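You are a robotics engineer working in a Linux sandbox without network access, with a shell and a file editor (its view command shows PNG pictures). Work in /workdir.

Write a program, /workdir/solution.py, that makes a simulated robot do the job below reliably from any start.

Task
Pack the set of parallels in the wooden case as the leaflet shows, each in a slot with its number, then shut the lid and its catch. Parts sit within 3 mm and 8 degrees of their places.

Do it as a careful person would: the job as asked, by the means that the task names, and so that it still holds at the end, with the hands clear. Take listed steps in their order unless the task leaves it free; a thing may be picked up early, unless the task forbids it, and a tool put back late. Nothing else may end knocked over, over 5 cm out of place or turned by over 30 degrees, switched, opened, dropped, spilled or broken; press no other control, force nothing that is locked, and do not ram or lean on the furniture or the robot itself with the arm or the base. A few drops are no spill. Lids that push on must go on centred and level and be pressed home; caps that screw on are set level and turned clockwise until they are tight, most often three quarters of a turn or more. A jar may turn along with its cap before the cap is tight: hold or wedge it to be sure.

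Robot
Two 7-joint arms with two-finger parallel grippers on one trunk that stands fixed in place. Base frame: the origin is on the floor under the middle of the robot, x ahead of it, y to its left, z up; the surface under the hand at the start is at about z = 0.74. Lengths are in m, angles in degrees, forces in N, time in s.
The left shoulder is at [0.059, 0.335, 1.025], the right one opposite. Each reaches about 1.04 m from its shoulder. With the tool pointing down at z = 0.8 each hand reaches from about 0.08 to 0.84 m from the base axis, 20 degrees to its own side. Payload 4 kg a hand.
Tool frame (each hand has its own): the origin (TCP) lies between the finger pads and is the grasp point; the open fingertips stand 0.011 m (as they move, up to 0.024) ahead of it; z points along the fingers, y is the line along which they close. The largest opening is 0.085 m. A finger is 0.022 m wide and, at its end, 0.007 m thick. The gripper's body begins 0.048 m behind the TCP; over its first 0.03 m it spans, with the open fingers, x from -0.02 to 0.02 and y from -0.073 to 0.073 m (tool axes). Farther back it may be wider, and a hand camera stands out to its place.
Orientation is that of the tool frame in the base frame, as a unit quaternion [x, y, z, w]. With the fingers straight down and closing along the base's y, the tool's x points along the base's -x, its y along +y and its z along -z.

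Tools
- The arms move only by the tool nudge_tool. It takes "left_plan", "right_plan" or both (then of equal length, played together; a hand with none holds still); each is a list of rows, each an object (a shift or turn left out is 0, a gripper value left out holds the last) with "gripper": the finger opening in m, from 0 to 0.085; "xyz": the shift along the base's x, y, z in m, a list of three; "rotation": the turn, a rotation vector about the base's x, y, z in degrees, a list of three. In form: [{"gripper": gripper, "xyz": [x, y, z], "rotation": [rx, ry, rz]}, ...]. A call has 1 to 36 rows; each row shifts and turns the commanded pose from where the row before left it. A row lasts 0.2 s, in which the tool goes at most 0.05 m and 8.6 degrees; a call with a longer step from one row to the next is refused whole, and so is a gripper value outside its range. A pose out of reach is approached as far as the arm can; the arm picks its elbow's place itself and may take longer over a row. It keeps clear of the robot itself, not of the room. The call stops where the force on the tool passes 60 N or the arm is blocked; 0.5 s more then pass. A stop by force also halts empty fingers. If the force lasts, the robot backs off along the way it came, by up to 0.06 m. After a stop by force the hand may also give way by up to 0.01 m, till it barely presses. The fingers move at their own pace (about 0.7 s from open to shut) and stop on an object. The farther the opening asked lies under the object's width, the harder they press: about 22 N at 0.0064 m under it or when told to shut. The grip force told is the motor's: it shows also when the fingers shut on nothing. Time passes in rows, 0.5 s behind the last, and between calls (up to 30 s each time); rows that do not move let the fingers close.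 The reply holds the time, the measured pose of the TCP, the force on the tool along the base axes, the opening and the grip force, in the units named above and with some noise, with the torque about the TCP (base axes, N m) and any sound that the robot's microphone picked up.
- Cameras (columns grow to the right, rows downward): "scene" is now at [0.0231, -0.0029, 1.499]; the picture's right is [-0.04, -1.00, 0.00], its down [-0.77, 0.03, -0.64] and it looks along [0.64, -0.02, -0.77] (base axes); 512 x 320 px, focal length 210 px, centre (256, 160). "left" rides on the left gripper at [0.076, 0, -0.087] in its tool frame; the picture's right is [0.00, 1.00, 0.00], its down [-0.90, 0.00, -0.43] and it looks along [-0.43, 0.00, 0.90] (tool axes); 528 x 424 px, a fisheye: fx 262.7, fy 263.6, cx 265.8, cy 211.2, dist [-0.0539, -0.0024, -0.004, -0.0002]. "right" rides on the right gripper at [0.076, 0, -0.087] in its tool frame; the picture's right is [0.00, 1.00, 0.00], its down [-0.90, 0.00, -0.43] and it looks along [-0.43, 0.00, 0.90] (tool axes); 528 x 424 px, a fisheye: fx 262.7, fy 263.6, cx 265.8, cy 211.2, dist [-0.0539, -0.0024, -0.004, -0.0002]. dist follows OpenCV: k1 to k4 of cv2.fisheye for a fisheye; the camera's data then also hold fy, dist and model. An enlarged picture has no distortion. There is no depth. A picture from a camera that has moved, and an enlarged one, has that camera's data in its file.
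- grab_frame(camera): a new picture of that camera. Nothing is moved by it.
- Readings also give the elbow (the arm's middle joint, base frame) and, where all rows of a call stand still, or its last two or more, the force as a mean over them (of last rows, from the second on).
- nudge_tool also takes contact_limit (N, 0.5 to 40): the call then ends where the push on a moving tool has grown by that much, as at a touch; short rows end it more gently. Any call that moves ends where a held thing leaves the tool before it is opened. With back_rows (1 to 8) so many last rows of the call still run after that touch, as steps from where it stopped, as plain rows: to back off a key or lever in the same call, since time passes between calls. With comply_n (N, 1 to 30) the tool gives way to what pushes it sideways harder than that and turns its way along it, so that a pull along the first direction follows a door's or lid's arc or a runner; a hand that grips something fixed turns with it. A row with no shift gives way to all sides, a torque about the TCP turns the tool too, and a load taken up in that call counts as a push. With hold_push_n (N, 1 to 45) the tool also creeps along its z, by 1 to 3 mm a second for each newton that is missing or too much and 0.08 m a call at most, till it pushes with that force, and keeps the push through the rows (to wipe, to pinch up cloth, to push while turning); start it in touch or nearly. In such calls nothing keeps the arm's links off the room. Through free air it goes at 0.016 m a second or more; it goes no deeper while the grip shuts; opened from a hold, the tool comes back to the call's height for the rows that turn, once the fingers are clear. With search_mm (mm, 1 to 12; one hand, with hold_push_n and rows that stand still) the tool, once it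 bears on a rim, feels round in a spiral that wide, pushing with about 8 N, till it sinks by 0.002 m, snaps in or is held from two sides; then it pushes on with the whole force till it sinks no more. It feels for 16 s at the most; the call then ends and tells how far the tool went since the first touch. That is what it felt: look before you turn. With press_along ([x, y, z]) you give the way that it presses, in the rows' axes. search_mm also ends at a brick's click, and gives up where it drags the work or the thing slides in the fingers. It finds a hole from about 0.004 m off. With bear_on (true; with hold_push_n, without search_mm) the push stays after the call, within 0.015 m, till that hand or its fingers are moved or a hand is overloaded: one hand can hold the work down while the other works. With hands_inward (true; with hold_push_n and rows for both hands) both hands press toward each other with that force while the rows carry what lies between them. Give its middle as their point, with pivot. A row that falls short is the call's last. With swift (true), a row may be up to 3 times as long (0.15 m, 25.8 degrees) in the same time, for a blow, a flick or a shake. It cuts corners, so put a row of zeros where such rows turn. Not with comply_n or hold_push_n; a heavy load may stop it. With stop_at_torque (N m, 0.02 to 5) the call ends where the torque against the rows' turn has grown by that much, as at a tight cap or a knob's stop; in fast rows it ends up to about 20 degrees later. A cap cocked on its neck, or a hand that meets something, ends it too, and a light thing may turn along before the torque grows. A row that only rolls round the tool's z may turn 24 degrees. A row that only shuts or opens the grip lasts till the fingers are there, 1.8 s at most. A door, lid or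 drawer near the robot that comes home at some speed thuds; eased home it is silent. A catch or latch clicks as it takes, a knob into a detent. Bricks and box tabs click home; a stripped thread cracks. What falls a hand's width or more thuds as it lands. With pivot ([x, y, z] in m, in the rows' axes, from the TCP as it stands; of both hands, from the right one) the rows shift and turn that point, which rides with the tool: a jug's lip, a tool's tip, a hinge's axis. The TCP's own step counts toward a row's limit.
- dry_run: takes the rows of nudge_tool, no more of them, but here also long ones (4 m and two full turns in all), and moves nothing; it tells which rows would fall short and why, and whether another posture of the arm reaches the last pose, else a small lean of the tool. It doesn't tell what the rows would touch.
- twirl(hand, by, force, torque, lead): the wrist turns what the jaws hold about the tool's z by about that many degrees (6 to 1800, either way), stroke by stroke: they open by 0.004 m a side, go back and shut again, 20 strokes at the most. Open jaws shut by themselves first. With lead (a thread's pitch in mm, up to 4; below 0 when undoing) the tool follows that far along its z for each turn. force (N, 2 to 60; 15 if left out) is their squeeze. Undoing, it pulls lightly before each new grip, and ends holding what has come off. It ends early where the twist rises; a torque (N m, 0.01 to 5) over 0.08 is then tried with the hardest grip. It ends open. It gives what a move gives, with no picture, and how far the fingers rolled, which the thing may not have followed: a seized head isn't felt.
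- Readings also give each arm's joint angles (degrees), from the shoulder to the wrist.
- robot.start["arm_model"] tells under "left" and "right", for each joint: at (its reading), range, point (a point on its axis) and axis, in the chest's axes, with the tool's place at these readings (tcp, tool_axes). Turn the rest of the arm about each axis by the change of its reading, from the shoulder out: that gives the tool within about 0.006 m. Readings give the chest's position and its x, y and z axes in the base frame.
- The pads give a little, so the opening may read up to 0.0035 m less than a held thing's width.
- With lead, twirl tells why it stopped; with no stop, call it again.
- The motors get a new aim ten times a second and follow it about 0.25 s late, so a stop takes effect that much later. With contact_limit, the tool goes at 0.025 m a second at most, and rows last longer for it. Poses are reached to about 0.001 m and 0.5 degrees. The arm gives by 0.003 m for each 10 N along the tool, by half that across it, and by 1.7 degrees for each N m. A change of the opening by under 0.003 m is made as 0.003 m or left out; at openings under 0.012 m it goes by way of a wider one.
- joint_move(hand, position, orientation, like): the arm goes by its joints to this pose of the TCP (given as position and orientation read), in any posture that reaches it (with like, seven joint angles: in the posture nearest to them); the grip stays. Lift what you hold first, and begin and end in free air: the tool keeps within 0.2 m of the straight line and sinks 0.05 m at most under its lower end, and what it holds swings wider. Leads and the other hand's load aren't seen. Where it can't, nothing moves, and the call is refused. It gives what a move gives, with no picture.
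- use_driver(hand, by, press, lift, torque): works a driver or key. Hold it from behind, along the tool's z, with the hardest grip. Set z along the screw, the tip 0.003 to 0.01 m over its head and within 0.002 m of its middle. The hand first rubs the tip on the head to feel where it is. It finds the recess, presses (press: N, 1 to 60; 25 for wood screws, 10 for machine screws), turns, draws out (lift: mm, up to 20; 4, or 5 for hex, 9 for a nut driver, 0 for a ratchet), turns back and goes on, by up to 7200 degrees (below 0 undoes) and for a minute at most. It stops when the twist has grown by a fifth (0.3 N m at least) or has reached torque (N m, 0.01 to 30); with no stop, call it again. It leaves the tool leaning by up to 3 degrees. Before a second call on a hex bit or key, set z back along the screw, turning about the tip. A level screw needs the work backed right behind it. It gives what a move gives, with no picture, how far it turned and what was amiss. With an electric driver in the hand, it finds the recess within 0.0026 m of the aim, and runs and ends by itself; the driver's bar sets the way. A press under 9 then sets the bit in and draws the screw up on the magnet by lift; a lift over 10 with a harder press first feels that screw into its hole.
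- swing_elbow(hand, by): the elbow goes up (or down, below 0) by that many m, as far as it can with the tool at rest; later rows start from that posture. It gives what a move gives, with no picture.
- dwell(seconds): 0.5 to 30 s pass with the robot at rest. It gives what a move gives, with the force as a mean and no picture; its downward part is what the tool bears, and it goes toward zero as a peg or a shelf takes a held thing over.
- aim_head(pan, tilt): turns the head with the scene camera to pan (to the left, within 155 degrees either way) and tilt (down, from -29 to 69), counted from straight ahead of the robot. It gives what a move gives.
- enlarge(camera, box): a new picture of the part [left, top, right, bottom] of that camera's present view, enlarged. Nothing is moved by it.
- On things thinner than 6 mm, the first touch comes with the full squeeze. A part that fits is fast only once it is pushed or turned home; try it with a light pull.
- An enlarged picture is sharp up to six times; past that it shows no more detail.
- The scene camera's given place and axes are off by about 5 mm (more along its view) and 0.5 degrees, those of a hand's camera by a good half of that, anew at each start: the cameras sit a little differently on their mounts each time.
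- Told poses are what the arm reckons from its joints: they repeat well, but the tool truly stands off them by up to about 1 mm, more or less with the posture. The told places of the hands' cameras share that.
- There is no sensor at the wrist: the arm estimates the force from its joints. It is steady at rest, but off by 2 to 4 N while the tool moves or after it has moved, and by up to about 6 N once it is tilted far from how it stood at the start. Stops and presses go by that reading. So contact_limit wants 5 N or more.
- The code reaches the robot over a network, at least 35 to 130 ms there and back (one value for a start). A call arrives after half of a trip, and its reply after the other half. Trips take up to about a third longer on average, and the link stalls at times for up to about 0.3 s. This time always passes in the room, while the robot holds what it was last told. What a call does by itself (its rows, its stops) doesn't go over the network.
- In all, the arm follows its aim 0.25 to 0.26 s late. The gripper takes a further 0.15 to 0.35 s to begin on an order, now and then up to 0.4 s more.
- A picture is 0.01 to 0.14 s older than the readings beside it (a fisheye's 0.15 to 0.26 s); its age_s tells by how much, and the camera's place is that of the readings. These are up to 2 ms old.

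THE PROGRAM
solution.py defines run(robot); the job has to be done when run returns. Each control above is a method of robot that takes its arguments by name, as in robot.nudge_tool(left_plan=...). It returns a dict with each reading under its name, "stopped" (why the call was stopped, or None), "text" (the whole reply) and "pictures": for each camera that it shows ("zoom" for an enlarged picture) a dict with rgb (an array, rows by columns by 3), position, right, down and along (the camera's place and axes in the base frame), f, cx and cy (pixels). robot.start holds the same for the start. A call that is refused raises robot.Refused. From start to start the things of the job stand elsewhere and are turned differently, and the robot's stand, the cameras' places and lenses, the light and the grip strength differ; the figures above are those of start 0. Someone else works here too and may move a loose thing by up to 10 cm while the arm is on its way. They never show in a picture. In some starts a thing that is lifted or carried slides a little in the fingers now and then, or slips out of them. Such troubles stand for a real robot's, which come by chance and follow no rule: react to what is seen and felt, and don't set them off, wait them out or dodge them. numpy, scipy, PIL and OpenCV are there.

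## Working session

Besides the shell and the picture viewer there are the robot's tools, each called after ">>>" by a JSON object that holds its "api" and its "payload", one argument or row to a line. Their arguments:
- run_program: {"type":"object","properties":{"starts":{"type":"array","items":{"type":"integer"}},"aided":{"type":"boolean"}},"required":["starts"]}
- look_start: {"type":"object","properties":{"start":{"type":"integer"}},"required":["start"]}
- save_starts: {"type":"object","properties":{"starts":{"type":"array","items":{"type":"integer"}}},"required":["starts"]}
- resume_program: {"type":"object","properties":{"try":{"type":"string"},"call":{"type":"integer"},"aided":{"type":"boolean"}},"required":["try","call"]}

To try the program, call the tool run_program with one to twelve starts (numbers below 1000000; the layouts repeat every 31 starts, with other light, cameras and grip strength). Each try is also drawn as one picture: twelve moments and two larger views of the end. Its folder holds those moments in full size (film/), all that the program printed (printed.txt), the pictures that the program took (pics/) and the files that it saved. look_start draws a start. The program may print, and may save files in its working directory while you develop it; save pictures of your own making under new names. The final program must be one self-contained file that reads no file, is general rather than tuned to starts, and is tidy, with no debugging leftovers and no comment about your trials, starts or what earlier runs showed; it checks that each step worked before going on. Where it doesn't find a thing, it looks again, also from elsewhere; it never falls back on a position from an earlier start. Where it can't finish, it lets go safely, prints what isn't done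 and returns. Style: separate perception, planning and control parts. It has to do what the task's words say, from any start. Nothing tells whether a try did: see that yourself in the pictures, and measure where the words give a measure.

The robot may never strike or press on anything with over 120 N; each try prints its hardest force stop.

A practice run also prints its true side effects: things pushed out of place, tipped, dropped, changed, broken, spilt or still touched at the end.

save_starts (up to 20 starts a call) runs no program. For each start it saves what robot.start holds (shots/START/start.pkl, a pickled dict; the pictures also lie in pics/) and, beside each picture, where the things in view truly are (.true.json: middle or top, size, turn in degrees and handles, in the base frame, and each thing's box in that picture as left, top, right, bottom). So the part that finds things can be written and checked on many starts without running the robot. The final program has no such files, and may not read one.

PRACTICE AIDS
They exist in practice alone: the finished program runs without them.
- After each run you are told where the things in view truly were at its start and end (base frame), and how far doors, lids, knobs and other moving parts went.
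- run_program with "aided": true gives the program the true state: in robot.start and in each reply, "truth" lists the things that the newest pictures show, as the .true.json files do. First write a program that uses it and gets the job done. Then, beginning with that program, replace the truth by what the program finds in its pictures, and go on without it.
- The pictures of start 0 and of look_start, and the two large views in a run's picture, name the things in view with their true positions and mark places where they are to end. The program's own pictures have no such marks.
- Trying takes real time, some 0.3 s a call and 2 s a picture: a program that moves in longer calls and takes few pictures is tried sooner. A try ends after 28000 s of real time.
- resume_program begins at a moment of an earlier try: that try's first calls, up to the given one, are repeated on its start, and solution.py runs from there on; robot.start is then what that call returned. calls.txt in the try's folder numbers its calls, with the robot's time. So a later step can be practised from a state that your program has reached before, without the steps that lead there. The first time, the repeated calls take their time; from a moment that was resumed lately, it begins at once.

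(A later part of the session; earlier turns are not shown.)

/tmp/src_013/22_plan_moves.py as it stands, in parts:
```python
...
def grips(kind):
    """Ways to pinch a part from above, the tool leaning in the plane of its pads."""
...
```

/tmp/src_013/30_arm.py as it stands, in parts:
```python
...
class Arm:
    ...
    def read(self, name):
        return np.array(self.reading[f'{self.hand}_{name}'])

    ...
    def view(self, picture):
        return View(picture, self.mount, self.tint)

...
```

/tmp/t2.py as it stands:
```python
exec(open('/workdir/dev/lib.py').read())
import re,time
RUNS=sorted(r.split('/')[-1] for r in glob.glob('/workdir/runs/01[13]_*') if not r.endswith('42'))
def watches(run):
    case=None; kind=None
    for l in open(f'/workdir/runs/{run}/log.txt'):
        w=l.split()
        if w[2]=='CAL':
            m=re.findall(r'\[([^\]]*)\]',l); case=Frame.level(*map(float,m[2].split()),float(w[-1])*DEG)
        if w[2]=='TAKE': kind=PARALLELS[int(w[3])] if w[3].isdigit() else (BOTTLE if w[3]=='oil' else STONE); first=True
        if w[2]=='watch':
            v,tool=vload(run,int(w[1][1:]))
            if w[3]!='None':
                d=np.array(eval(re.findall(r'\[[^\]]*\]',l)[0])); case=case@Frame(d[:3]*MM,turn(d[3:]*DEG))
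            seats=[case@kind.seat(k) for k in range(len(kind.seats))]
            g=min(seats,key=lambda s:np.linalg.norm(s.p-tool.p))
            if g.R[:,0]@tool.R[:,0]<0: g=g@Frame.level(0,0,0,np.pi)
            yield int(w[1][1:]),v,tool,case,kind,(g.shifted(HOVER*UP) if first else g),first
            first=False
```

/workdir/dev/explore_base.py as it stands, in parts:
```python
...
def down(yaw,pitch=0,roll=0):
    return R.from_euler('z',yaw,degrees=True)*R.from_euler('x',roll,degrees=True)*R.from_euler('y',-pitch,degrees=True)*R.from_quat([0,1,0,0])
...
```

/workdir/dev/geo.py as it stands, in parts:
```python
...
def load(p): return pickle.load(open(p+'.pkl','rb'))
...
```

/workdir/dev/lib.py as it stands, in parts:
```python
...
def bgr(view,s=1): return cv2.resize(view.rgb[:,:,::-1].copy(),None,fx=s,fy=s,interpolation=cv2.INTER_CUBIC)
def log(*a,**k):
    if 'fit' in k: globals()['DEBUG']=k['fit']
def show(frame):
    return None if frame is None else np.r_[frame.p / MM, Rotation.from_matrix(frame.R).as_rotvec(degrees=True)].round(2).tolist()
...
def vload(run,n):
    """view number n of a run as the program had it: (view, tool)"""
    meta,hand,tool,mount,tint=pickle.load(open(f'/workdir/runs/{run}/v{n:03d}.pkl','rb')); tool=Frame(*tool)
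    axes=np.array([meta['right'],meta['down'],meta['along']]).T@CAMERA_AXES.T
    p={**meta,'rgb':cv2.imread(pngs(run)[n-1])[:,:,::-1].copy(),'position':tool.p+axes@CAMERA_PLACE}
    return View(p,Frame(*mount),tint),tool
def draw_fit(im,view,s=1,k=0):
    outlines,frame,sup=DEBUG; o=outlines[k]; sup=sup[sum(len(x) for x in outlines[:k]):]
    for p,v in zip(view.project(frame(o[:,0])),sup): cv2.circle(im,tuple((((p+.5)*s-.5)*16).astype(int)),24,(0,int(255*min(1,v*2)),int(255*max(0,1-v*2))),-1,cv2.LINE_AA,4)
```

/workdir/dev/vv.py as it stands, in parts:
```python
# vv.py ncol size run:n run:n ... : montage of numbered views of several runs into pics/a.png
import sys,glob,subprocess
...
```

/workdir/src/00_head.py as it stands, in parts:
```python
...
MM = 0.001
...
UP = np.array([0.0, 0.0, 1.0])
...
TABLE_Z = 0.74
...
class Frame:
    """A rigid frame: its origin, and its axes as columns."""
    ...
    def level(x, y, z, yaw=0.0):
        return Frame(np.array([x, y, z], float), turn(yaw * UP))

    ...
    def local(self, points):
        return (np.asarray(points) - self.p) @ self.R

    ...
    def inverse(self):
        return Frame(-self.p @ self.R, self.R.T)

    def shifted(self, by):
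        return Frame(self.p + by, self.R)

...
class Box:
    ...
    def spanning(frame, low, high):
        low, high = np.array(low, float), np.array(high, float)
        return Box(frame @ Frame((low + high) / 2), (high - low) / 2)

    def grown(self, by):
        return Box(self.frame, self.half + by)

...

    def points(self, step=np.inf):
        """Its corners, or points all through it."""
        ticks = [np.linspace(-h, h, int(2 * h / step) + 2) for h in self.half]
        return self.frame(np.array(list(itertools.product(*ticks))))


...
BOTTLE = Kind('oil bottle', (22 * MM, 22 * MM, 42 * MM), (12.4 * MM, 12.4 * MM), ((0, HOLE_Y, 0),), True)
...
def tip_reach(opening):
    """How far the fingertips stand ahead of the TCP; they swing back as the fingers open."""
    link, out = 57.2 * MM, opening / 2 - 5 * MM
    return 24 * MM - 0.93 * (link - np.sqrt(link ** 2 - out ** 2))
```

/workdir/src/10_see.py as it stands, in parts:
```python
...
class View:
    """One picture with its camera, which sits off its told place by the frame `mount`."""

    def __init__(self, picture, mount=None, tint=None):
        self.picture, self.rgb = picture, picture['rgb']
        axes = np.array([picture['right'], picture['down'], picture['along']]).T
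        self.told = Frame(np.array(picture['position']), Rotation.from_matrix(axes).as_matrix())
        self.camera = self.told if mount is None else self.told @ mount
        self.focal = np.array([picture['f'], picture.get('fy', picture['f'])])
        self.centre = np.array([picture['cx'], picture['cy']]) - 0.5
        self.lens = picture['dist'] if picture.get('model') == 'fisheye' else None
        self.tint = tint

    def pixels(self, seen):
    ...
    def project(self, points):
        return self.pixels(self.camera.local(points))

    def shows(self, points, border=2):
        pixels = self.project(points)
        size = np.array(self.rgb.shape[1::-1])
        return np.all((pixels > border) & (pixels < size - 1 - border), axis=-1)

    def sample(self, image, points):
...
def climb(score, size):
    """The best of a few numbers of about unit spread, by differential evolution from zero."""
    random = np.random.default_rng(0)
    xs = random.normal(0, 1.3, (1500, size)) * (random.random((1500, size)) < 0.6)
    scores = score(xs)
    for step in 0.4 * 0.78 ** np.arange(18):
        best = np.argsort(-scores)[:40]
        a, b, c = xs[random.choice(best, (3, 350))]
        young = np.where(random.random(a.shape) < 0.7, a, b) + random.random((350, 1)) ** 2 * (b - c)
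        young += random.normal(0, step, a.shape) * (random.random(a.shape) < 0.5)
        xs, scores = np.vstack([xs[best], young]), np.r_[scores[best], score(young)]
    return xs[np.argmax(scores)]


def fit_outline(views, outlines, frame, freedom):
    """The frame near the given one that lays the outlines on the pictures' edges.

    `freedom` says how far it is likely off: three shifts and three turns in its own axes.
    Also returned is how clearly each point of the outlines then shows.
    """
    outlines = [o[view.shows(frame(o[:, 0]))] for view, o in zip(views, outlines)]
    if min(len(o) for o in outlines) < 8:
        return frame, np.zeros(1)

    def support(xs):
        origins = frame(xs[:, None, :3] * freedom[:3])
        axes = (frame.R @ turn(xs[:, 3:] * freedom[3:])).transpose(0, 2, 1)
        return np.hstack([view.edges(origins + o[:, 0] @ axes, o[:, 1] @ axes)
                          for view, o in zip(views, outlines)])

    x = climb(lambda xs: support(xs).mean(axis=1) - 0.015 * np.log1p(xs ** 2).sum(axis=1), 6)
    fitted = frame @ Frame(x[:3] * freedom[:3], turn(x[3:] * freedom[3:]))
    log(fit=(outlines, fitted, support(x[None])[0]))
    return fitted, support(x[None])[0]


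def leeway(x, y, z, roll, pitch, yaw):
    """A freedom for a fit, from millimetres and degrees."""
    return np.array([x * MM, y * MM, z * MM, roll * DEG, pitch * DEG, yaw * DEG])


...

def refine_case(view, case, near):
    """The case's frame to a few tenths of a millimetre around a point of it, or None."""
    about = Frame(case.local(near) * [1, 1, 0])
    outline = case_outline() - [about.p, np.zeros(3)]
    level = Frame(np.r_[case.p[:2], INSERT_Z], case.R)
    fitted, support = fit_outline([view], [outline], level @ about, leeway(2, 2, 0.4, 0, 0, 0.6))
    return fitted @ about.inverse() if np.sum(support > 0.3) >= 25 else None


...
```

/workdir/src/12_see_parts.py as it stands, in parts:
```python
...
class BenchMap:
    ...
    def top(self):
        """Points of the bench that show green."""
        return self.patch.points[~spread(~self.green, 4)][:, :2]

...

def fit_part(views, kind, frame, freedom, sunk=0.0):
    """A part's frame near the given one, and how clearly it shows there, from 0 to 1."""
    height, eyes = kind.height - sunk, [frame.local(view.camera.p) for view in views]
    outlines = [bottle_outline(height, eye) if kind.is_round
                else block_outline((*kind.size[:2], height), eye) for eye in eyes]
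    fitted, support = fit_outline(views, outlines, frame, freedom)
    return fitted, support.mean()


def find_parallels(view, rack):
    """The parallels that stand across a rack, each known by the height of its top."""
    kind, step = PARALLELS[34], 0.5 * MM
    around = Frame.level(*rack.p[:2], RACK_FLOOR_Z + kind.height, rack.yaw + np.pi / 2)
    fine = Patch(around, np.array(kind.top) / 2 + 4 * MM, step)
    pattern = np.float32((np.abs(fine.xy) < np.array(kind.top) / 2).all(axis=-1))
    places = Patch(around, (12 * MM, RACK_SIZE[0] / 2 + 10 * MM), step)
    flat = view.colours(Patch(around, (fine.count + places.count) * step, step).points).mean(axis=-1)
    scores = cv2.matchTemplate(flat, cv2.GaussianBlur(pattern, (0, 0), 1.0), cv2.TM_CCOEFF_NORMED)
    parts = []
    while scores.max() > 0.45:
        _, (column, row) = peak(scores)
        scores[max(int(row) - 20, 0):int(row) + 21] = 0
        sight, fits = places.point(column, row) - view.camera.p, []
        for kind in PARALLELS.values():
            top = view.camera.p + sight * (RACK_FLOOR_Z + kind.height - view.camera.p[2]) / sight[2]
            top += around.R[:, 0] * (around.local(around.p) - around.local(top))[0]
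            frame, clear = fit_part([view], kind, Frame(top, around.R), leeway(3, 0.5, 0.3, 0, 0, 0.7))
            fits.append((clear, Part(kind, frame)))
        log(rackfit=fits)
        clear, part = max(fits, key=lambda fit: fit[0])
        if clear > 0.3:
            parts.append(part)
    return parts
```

View /workdir/runs/008_start21/film.png

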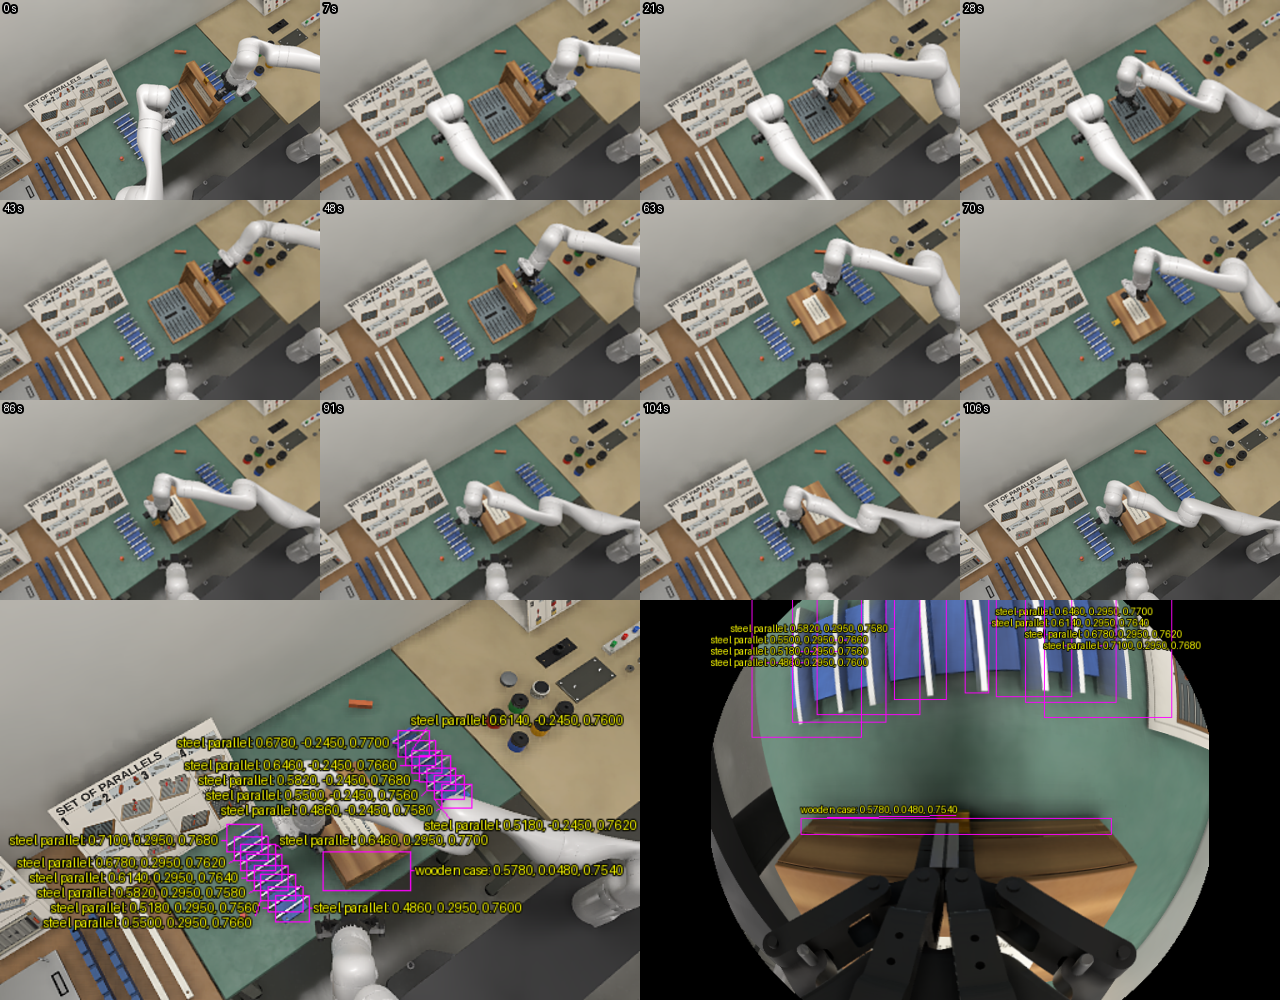

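```bash
cd /workdir; python3 - <<'E'
import re
p='src/00_head.py'; s=open(p).read()
s=s.replace('''    def points(self, step=np.inf):
''','''    def hides(self, eye, points):
        """Whether the sight line from the eye to each point runs through the box."""
        start, way = self.frame.local(eye), (points - eye) @ self.frame.R + 1e-12
        low, high = np.sort([(-self.half - start) / way, (self.half - start) / way], axis=0)
        return np.maximum(low.max(axis=-1), 0) < np.minimum(high.min(axis=-1), 1)

    def points(self, step=np.inf):
''')
s=s.rstrip('\n')+'''


def finger_boxes(tool, opening):
    """The two fingers, and the links behind them."""
    gap, tip = opening / 2, tip_reach(opening)
    return [Box.spanning(tool @ Frame.level(0, 0, 0, side), low, high) for side in (0, np.pi)
            for low, high in (([-12 * MM, gap - MM, tip - 40 * MM], [12 * MM, gap + 14 * MM, tip + MM]),
                              ([-20 * MM, 0, -80 * MM], [20 * MM, gap + 40 * MM, tip - 40 * MM]))]


'''
open(p,'w').write(s)
p='src/10_see.py'; s=open(p).read()
s=s.replace('''    """One picture with its camera, which sits off its told place by the frame `mount`."""

    def __init__(self, picture, mount=None, tint=None):
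''','''    """One picture with its camera, which sits off its told place by the frame `mount`."""

    def __init__(self, picture, mount=None, tint=None, fingers=()):
''').replace("        self.tint = tint\n","        self.tint, self.fingers = tint, list(fingers)\n")
s=s.replace('''    def shows(self, points, border=2):
        pixels = self.project(points)
        size = np.array(self.rgb.shape[1::-1])
        return np.all((pixels > border) & (pixels < size - 1 - border), axis=-1)
''','''    def shows(self, points, screens=(), border=2):
        """Whether points lie in the picture, hidden neither by the fingers nor by the screens."""
        pixels, size = self.project(points), np.array(self.rgb.shape[1::-1])
        shown = np.all((pixels > border) & (pixels < size - 1 - border), axis=-1)
        for box in self.fingers + list(screens):
            shown &= ~box.hides(self.camera.p, points)
        return shown
''')
s=s.replace("def fit_outline(views, outlines, frame, freedom):","def fit_outline(views, outlines, frame, freedom, screens=()):")
s=s.replace("o[view.shows(frame(o[:, 0]))]","o[view.shows(frame(o[:, 0]), screens)]")
s=s.replace('''def refine_case(view, case, near):''','''def refine_case(view, case, near, screens):''')
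s=s.replace("leeway(2, 2, 0.4, 0, 0, 0.6))\n    return fitted @ about.inverse() if np.sum(support > 0.3) >= 25 else None","leeway(2, 2, 0.4, 0, 0, 0.6), screens)\n    return fitted @ about.inverse() if np.sum(support > 0.3) >= max(25, 0.6 * len(support)) else None")
open(p,'w').write(s)
p='src/12_see_parts.py'; s=open(p).read()
s=s.replace("def fit_part(views, kind, frame, freedom, sunk=0.0):","def fit_part(views, kind, frame, freedom, screens=(), sunk=0.0):").replace("fit_outline(views, outlines, frame, freedom)","fit_outline(views, outlines, frame, freedom, screens)")
open(p,'w').write(s)
E
cat > /tmp/t7.py <<'E'
# in-hand + case fits on the recorded hover views
exec(open('/tmp/t2.py').read())
half=int(sys.argv[1]); out=[]
for run in RUNS[half::2]:
    packed=[]
    for n,v,tool,case,kind,frame,first in watches(run):
        seat=case.inverse()@frame
        if not first: packed.append((kind,seat)); continue
        v.fingers=finger_boxes(tool,kind.top[1])
        scr=[k.box(case@s).grown(1*MM) for k,s in packed]+[kind.box(frame).grown(1*MM)]
        c=refine_case(v,case,frame.p,scr); sup=DEBUG[2]; good=(int(np.sum(sup>0.3)),len(sup))
        bad=[]
        for d in ([0.011,0.011,0],[0.03,-0.022,0]):
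            refine_case(v,case@Frame(np.array(d)),frame.p,scr); sup=DEBUG[2]; bad.append(round(np.mean(sup>0.3),2))
        # prior: part centred under the tool
        g=min(grips(kind),key=lambda g:np.linalg.norm((frame@g.tool).R-tool.R)) if not kind.is_round else min(grips(kind),key=lambda g:abs(g.tool.R[2,2]-tool.R[2,2])+abs(g.tool.R[2,0]-tool.R[2,0]))
        prior=tool@g.tool.inverse()
        f,cl=fit_part([v],kind,prior,leeway(2,0.5,1.5,0.05,0.7,0.3))
        out.append((run,n,kind.name[:5],good,bad,show(prior.inverse()@f),round(cl,2)))
pickle.dump(out,open(f'/tmp/t7_{half}.pkl','wb'))
E
export OMP_NUM_THREADS=1; time (python3 /tmp/t7.py 0 & python3 /tmp/t7.py 1; wait)
cat > /tmp/t7s.py <<'E'
import pickle,numpy as np
np.set_printoptions(precision=2,suppress=True,linewidth=200)
o=pickle.load(open('/tmp/t7_0.pkl','rb'))+pickle.load(open('/tmp/t7_1.pkl','rb'))
print(len(o),'good share pct',np.percentile([x[3][0]/x[3][1] for x in o],[0,2,10,50]),'n',np.percentile([x[3][0] for x in o],[0,2,10,50]),'bad',np.percentile([x[4] for x in o],[50,90,98,100],axis=0).T)
d=np.array([x[5] for x in o]); print(np.percentile(d,[2,10,50,90,98],axis=0)); print('clear',np.percentile([x[6] for x in o],[0,2,10,50,90]))
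for x in o:
    if abs(x[5][0])>1.2 or abs(x[5][1])>0.9 or abs(x[5][2]+0.3)>1.5 or abs(x[5][4])>1 or x[6]<0.3: print(x[0],x[1],x[2],x[5],x[6])
E
python3 /tmp/t7s.py | head -80
```

```text
250 good share pct [0.82 0.89 0.93 0.99] n [29.  34.  46.9 66.5] bad [[0.41 0.64 1.   1.  ]
 [0.38 0.57 0.76 0.92]]
[[-0.83 -0.33 -0.91 -0.01 -0.42 -0.09]
 [-0.5  -0.14 -0.36  0.   -0.13 -0.04]
 [ 0.01  0.05 -0.12 -0.    0.08  0.01]
 [ 0.71  0.2   0.05  0.    0.68  0.05]
 [ 2.07  0.33  0.72  0.01  1.99  0.08]]
clear [0.19 0.44 0.59 0.67 0.73]
011_start13 16 oilst [0.04, -0.21, -2.44, -0.0, 0.07, -0.0] 0.52
011_start23 12 oil b [0.47, -0.05, -0.91, -0.0, 1.14, -0.01] 0.46
013_start12 12 oil b [0.46, 0.29, 2.35, 0.0, 0.07, 0.04] 0.45
013_start12 19 46 mm [-0.27, -0.32, -0.04, 0.02, 2.08, -0.09] 0.67
013_start12 55 30 mm [1.47, 0.09, -0.24, -0.0, 0.04, 0.02] 0.74
013_start12 59 26 mm [0.58, -0.02, -2.16, 0.0, 0.44, -0.07] 0.7
013_start36 20 46 mm [0.04, 0.21, -0.07, -0.0, 1.77, 0.05] 0.7
013_start36 24 42 mm [2.91, 0.29, -0.08, 0.0, 0.58, 0.09] 0.64
013_start36 51 30 mm [1.29, -0.12, -0.16, 0.0, 1.72, -0.07] 0.7
013_start36 67 22 mm [0.02, 0.2, -0.09, -0.0, 1.22, 0.02] 0.73
013_start40 24 46 mm [-0.45, 0.22, -0.24, -0.0, 2.16, 0.04] 0.71
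013_start40 52 30 mm [1.45, 0.01, -0.35, -0.0, 0.18, 0.02] 0.69
013_start43 12 oil b [0.11, 0.07, 1.87, -0.0, -0.08, 0.02] 0.42
013_start43 76 18 mm [-0.46, -0.03, -0.07, 0.0, 2.2, -0.08] 0.68
013_start46 16 oilst [0.76, -1.66, -0.15, 0.0, 0.0, -0.02] 0.24
013_start46 20 46 mm [3.19, 0.04, -0.22, 0.0, 1.94, 0.04] 0.73
013_start46 24 46 mm [2.84, 0.05, -0.33, 0.0, 1.15, 0.01] 0.7
013_start46 48 34 mm [1.38, 0.05, -0.4, 0.0, 0.3, 0.02] 0.76
013_start46 72 22 mm [2.06, 0.09, -0.19, 0.0, 1.3, 0.01] 0.8
011_start16 20 46 mm [0.16, -0.04, -0.11, -0.01, 1.26, 0.03] 0.7
011_start16 76 18 mm [-0.4, 0.09, -0.05, -0.0, 2.99, 0.03] 0.71
013_start34 16 oilst [-0.04, 2.7, -0.02, -0.0, 0.0, 0.01] 0.19
013_start34 20 46 mm [-0.33, 0.11, -0.21, -0.0, 1.94, 0.03] 0.67
013_start34 76 18 mm [0.19, 0.14, -0.14, 0.01, 1.4, 0.0] 0.72
013_start37 20 46 mm [0.18, -0.09, -0.03, -0.0, 1.07, -0.04] 0.7
013_start37 64 22 mm [1.78, 0.17, -0.16, 0.0, 1.6, 0.09] 0.76
013_start41 36 38 mm [1.66, -0.12, -0.1, 0.0, -0.05, 0.01] 0.67
013_start41 64 26 mm [1.31, -0.13, -0.16, 0.0, 0.07, 0.0] 0.62
013_start41 68 22 mm [-0.71, -0.11, -0.04, -0.0, 1.99, -0.0] 0.71
013_start41 80 18 mm [-0.64, -0.24, -0.11, 0.0, 1.78, -0.03] 0.71
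013_start45 16 oilst [1.79, 0.11, -7.58, -0.0, -0.47, 0.02] 0.66
013_start45 52 30 mm [1.91, 0.13, -0.3, 0.0, 0.05, 0.05] 0.67
013_start45 72 22 mm [2.46, -0.48, -0.53, -0.0, -0.88, -0.01] 0.64
013_start45 76 18 mm [2.9, -0.01, -0.21, 0.0, 1.89, 0.03] 0.76
013_start49 79 18 mm [-0.58, 0.01, -0.19, 0.01, 2.27, -0.09] 0.67
real	0m57.371s
user	1m43.868s
sys	0m2.772s
```

```bash
cd /workdir; cat > /tmp/t8.py <<'E'
exec(open('/tmp/t2.py').read())
want=[a.split(':') for a in sys.argv[1:]]; ims=[]
for run,k in want:
    run=run.replace('_','_start')
    for n,v,tool,case,kind,frame,first in watches(run):
        if n!=int(k): continue
        v.fingers=finger_boxes(tool,kind.top[1])
        g=min(grips(kind),key=lambda g:np.linalg.norm((frame@g.tool).R-tool.R)) if not kind.is_round else min(grips(kind),key=lambda g:abs(g.tool.R[2,2]-tool.R[2,2])+abs(g.tool.R[2,0]-tool.R[2,0]))
        prior=tool@g.tool.inverse()
        f,cl=fit_part([v],kind,prior,leeway(2,0.5,1.5,0.05,0.7,0.3))
        im=bgr(v,2); draw_fit(im,v,2); c=(v.project(kind.box(f).frame.p)*2).astype(int); x=np.clip(c[0]-130,0,1056-260)
        ims.append(im[150:,x:x+260])
cv2.imwrite('pics/a.png',np.hstack(ims))
E
python3 /tmp/t8.py 013_46:20 011_16:76 013_34:16 013_12:12 013_45:72
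```

```text
(no output)
```

View /workdir/pics/a.png

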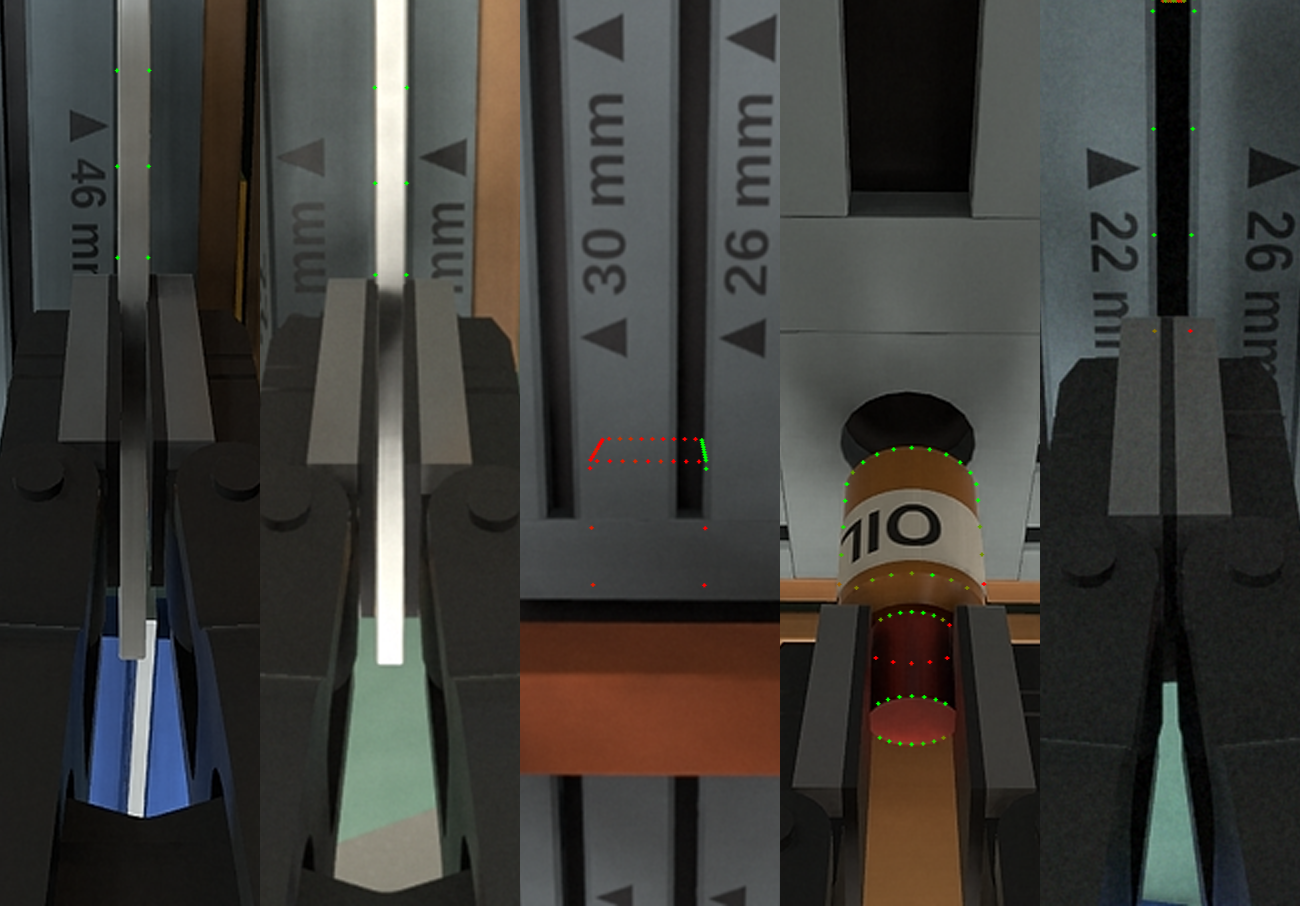

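```bash
cd /workdir; python3 - <<'E'
p='src/00_head.py'; s=open(p).read()
i=s.index('def finger_boxes')
s=s[:i]+'''def finger_boxes(tool, opening):
    """The two fingers, the links behind them and the palm."""
    gap, tip = opening / 2 / MM + 0.3, tip_reach(opening) / MM
    spans = np.array([[[-12, gap, tip - 40], [12, gap + 14, tip + 1]],
                      [[-20, gap, -80], [20, gap + 40, tip - 40]],
                      [[-20, 0, -80], [20, 40, -46]]]) * MM
    return [Box.spanning(tool @ Frame.level(0, 0, 0, side), *span) for side in (0, np.pi) for span in spans]


'''
open(p,'w').write(s)
p='src/10_see.py'; s=open(p).read()
s=s.replace("    xs = random.normal(0, 1.3, (1500, size)) * (random.random((1500, size)) < 0.6)\n","    xs = np.clip(random.normal(0, 1.3, (1500, size)), -3, 3) * (random.random((1500, size)) < 0.6)\n")
s=s.replace("        young += random.normal(0, step, a.shape) * (random.random(a.shape) < 0.5)\n","        young = np.clip(young + random.normal(0, step, a.shape) * (random.random(a.shape) < 0.5), -3, 3)\n")
s=s.replace('"""The best of a few numbers of about unit spread, by differential evolution from zero."""','"""The best of a few numbers between -3 and 3, by differential evolution from zero."""')
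s=s.replace("max(25, 0.6 * len(support))","max(20, 0.75 * len(support))")
open(p,'w').write(s)
p='src/12_see_parts.py'; s=open(p).read()
s=s.replace('''def find_parallels(view, rack):''','''def fit_held(view, kind, frame):
    """Like fit_part, for a part in the fingers, in which it may have slid down."""
    firm = fit_part([view], kind, frame, leeway(1.5, 0.4, 0.3, 0, 0.3, 0.3))
    slid = fit_part([view], kind, frame.shifted(-4 * MM * UP), leeway(1.5, 0.4, 2, 0, 2, 0.3))
    return slid if slid[1] > firm[1] + 0.04 else firm


def find_parallels(view, rack):''')
open(p,'w').write(s)
E
sed -i 's/f,cl=fit_part(\[v\],kind,prior,leeway(2,0.5,1.5,0.05,0.7,0.3))/f,cl=fit_held(v,kind,prior)/' /tmp/t7.py /tmp/t8.py
export OMP_NUM_THREADS=1; time (python3 /tmp/t7.py 0 & python3 /tmp/t7.py 1; wait); python3 /tmp/t7s.py | head -80
```

```text
250 good share pct [0.82 0.88 0.93 0.99] n [29.  34.  46.9 66. ] bad [[0.41 0.62 1.   1.  ]
 [0.38 0.57 0.76 0.92]]
[[-0.92 -0.41 -5.02 -0.   -0.48 -0.42]
 [-0.63 -0.23 -2.93  0.   -0.2  -0.13]
 [-0.02  0.08 -0.29  0.   -0.05  0.  ]
 [ 0.68  0.25  0.01  0.    0.92  0.12]
 [ 1.56  0.39  0.09  0.    3.03  0.22]]
clear [0.07 0.42 0.55 0.66 0.71]
011_start13 16 oilst [0.06, -0.22, -2.89, 0.0, 0.73, 0.03] 0.53
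011_start13 24 46 mm [0.0, 0.21, -4.43, -0.0, 3.99, -0.14] 0.7
011_start23 20 46 mm [-0.19, 0.14, -2.41, 0.0, 0.18, 0.01] 0.66
013_start12 12 oil b [-0.16, 0.15, 2.0, 0.0, -0.2, 0.02] 0.42
013_start12 19 46 mm [-0.43, -0.37, -4.06, -0.0, 2.07, -0.01] 0.66
013_start12 23 46 mm [0.33, 0.03, -5.68, 0.0, -0.48, -0.08] 0.73
013_start12 55 30 mm [1.5, 0.1, -0.21, -0.0, -0.05, -0.01] 0.76
013_start12 59 26 mm [-0.07, 0.02, -4.87, -0.0, 0.39, -0.1] 0.75
013_start36 20 46 mm [-0.11, 0.22, -3.22, -0.0, 1.86, 0.05] 0.7
013_start36 24 42 mm [1.79, 0.25, -5.04, 0.0, 0.24, 0.04] 0.66
013_start36 28 42 mm [-0.4, 0.05, -3.17, 0.0, 1.7, 0.06] 0.69
013_start36 47 30 mm [-0.27, 0.06, -2.21, 0.0, 0.22, 0.05] 0.64
013_start36 51 30 mm [1.13, -0.41, -4.95, 0.0, 1.7, 0.06] 0.56
013_start36 55 26 mm [-1.33, 0.21, -4.43, 0.0, 2.15, 0.01] 0.69
013_start36 67 22 mm [-0.13, 0.25, -4.75, 0.0, 1.33, 0.0] 0.72
013_start40 24 46 mm [-0.57, 0.22, -2.45, 0.0, 2.25, 0.02] 0.69
013_start40 40 38 mm [1.25, 0.24, -0.09, -0.0, -0.04, -0.01] 0.64
013_start40 44 34 mm [-0.53, 0.18, -2.0, -0.0, 0.61, -0.09] 0.7
013_start40 52 30 mm [1.56, 0.01, -0.13, 0.0, -0.06, 0.02] 0.67
013_start40 80 18 mm [0.34, -0.05, -2.66, -0.0, 1.08, 0.14] 0.68
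013_start43 12 oil b [-3.09, 0.24, -2.91, 0.0, 0.38, 0.01] 0.42
013_start43 24 46 mm [-0.65, 0.18, -4.37, 0.0, 3.33, -0.33] 0.73
013_start43 40 38 mm [-0.51, 0.23, -4.13, -0.0, 3.21, -0.58] 0.73
013_start43 76 18 mm [-0.61, 0.25, -3.0, 0.0, 2.41, -0.4] 0.68
013_start46 16 oilst [0.79, -1.2, -0.03, -0.0, 0.01, -0.03] 0.19
013_start46 20 46 mm [0.01, -0.0, -4.8, 0.0, 3.03, -0.04] 0.63
013_start46 24 46 mm [1.53, 0.09, 0.42, 0.0, 0.06, 0.06] 0.57
013_start46 48 34 mm [1.6, 0.01, -0.51, -0.0, -0.81, 0.09] 0.71
013_start46 72 22 mm [0.81, 0.11, 2.0, -0.0, -1.32, 0.0] 0.72
013_start46 80 18 mm [1.46, 0.0, -0.06, -0.0, -0.02, 0.36] 0.72
013_start51 40 34 mm [-0.89, 0.1, -5.09, 0.0, 0.13, 0.05] 0.7
011_start16 76 18 mm [-0.72, 0.13, -4.38, -0.0, 3.11, -0.02] 0.72
011_start7 20 46 mm [-0.8, 0.31, -5.16, 0.0, 3.95, 0.06] 0.71
013_start34 16 oilst [0.18, 1.2, -0.01, 0.0, 0.0, 0.13] 0.07
013_start34 20 46 mm [-0.43, 0.22, -2.73, 0.0, 2.01, -0.05] 0.66
013_start34 76 18 mm [0.12, 0.25, -2.02, 0.0, 1.54, -0.12] 0.7
013_start41 36 38 mm [1.48, -0.28, -0.9, 0.0, -0.16, 0.18] 0.66
013_start41 60 26 mm [0.42, -0.15, -1.16, 0.0, 2.55, 0.13] 0.68
013_start41 68 22 mm [-0.86, -0.3, -2.89, 0.0, 2.07, 0.19] 0.7
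013_start41 80 18 mm [-0.79, -0.32, -2.92, -0.0, 1.92, 0.07] 0.7
013_start45 16 oilst [-0.84, 0.22, -2.89, 0.0, 0.2, 0.08] 0.55
013_start45 52 30 mm [0.97, 0.18, -3.58, -0.0, 0.48, 0.09] 0.69
013_start45 72 22 mm [1.43, -0.56, -5.02, 0.0, -1.42, -0.02] 0.6
013_start45 76 18 mm [-0.42, 0.01, -4.39, -0.0, 2.88, -0.01] 0.67
013_start45 80 18 mm [-0.02, -0.04, -8.25, 0.0, -0.21, -0.79] 0.61
013_start49 59 26 mm [2.75, -0.23, -3.77, 0.0, 2.85, -0.01] 0.73
013_start49 71 22 mm [2.95, -0.08, -3.93, 0.0, 2.65, 0.08] 0.72
013_start49 75 18 mm [3.35, -0.23, -3.95, -0.0, 2.35, -0.03] 0.74
013_start49 79 18 mm [-0.74, 0.24, -3.4, 0.0, 2.51, -0.34] 0.66
real	1m12.152s
user	2m12.683s
sys	0m2.281s
```

```bash
cd /workdir; sed -i 's/ims.append(im\[150:,x:x+260\])/ims.append(im[:,x+40:x+220])/' /tmp/t8.py; python3 /tmp/t8.py 011_7:20 011_16:76 013_49:75 013_43:24 013_46:72 013_36:24 013_43:12
```

```text
(no output)
```

View /workdir/pics/a.png

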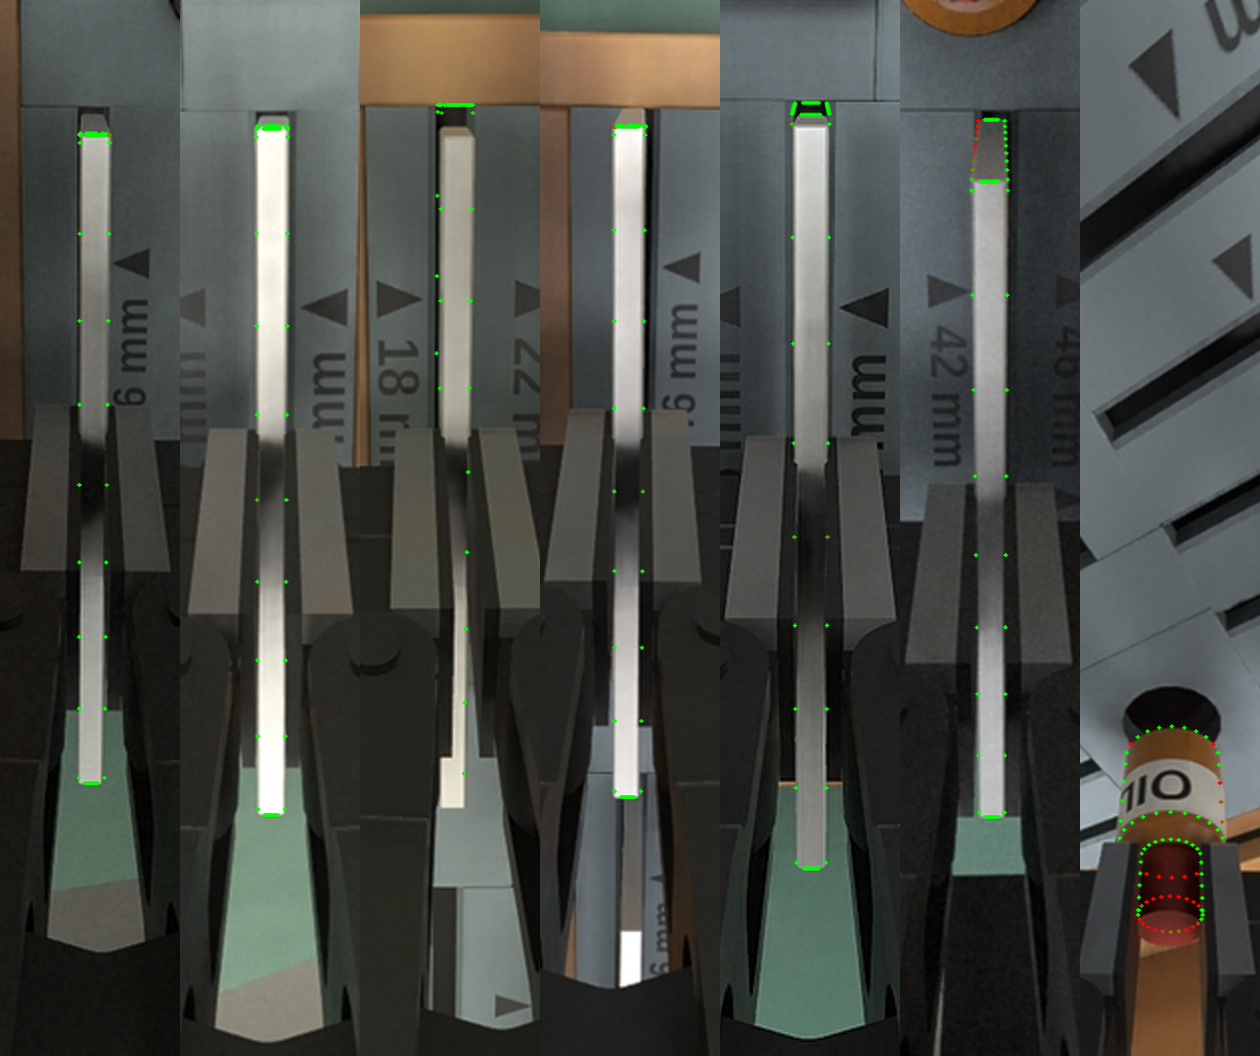

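```bash
cd /workdir; cat > /tmp/t9.py <<'E'
exec(open('/tmp/t2.py').read())
ims=[]
for run in RUNS[:8]:
    for l in open(f'/workdir/runs/{run}/log.txt'):
        if 'TAKE oil b' in l:
            v,tool=vload(run,int(l.split()[1][1:]))
            g=min(grips(BOTTLE),key=lambda g:abs(g.tool.R[2,2]-tool.R[2,2])+abs(g.tool.R[2,0]-tool.R[2,0]))
            prior=tool.shifted(-27*MM*UP)@g.tool.inverse(); prior=Frame(np.r_[prior.p[:2],TABLE_Z+0.042])
            f,cl=fit_part([v],BOTTLE,prior,leeway(4,4,0.1,0,0,0))
            im=bgr(v,1); c=v.project(BOTTLE.box(f).frame.p).astype(int)
            im=bgr(v,2); draw_fit(im,v,2); x,y=np.clip(c*2-[160,240],0,[1056-320,1056-480]); ims.append(im[y:y+480,x:x+320]); print(run,show(prior.inverse()@f),cl)
cv2.imwrite('pics/a.png',np.vstack([np.hstack(ims[:4]),np.hstack(ims[4:8])]))
E
python3 /tmp/t9.py
```

```text
011_start0 [-0.38, -3.9, 0.01, 0.0, 0.0, 0.0] 0.4019133757206751
011_start12 [5.89, -0.18, 0.01, 0.0, 0.0, 0.0] 0.36848130247693484
011_start13 [-1.59, 8.77, 0.01, 0.0, 0.0, 0.0] 0.3399138116323177
011_start16 [2.92, -1.89, 0.02, 0.0, 0.0, 0.0] 0.39322321793530246
011_start23 [1.35, 1.7, 0.02, 0.0, 0.0, 0.0] 0.3889605883492753
011_start7 [3.31, -2.77, 0.02, 0.0, 0.0, 0.0] 0.39258848788770145
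013_start12 [6.25, -0.64, 0.02, 0.0, 0.0, 0.0] 0.3511022587473031
013_start34 [6.71, 3.21, 0.01, 0.0, 0.0, 0.0] 0.38332387109930216
```

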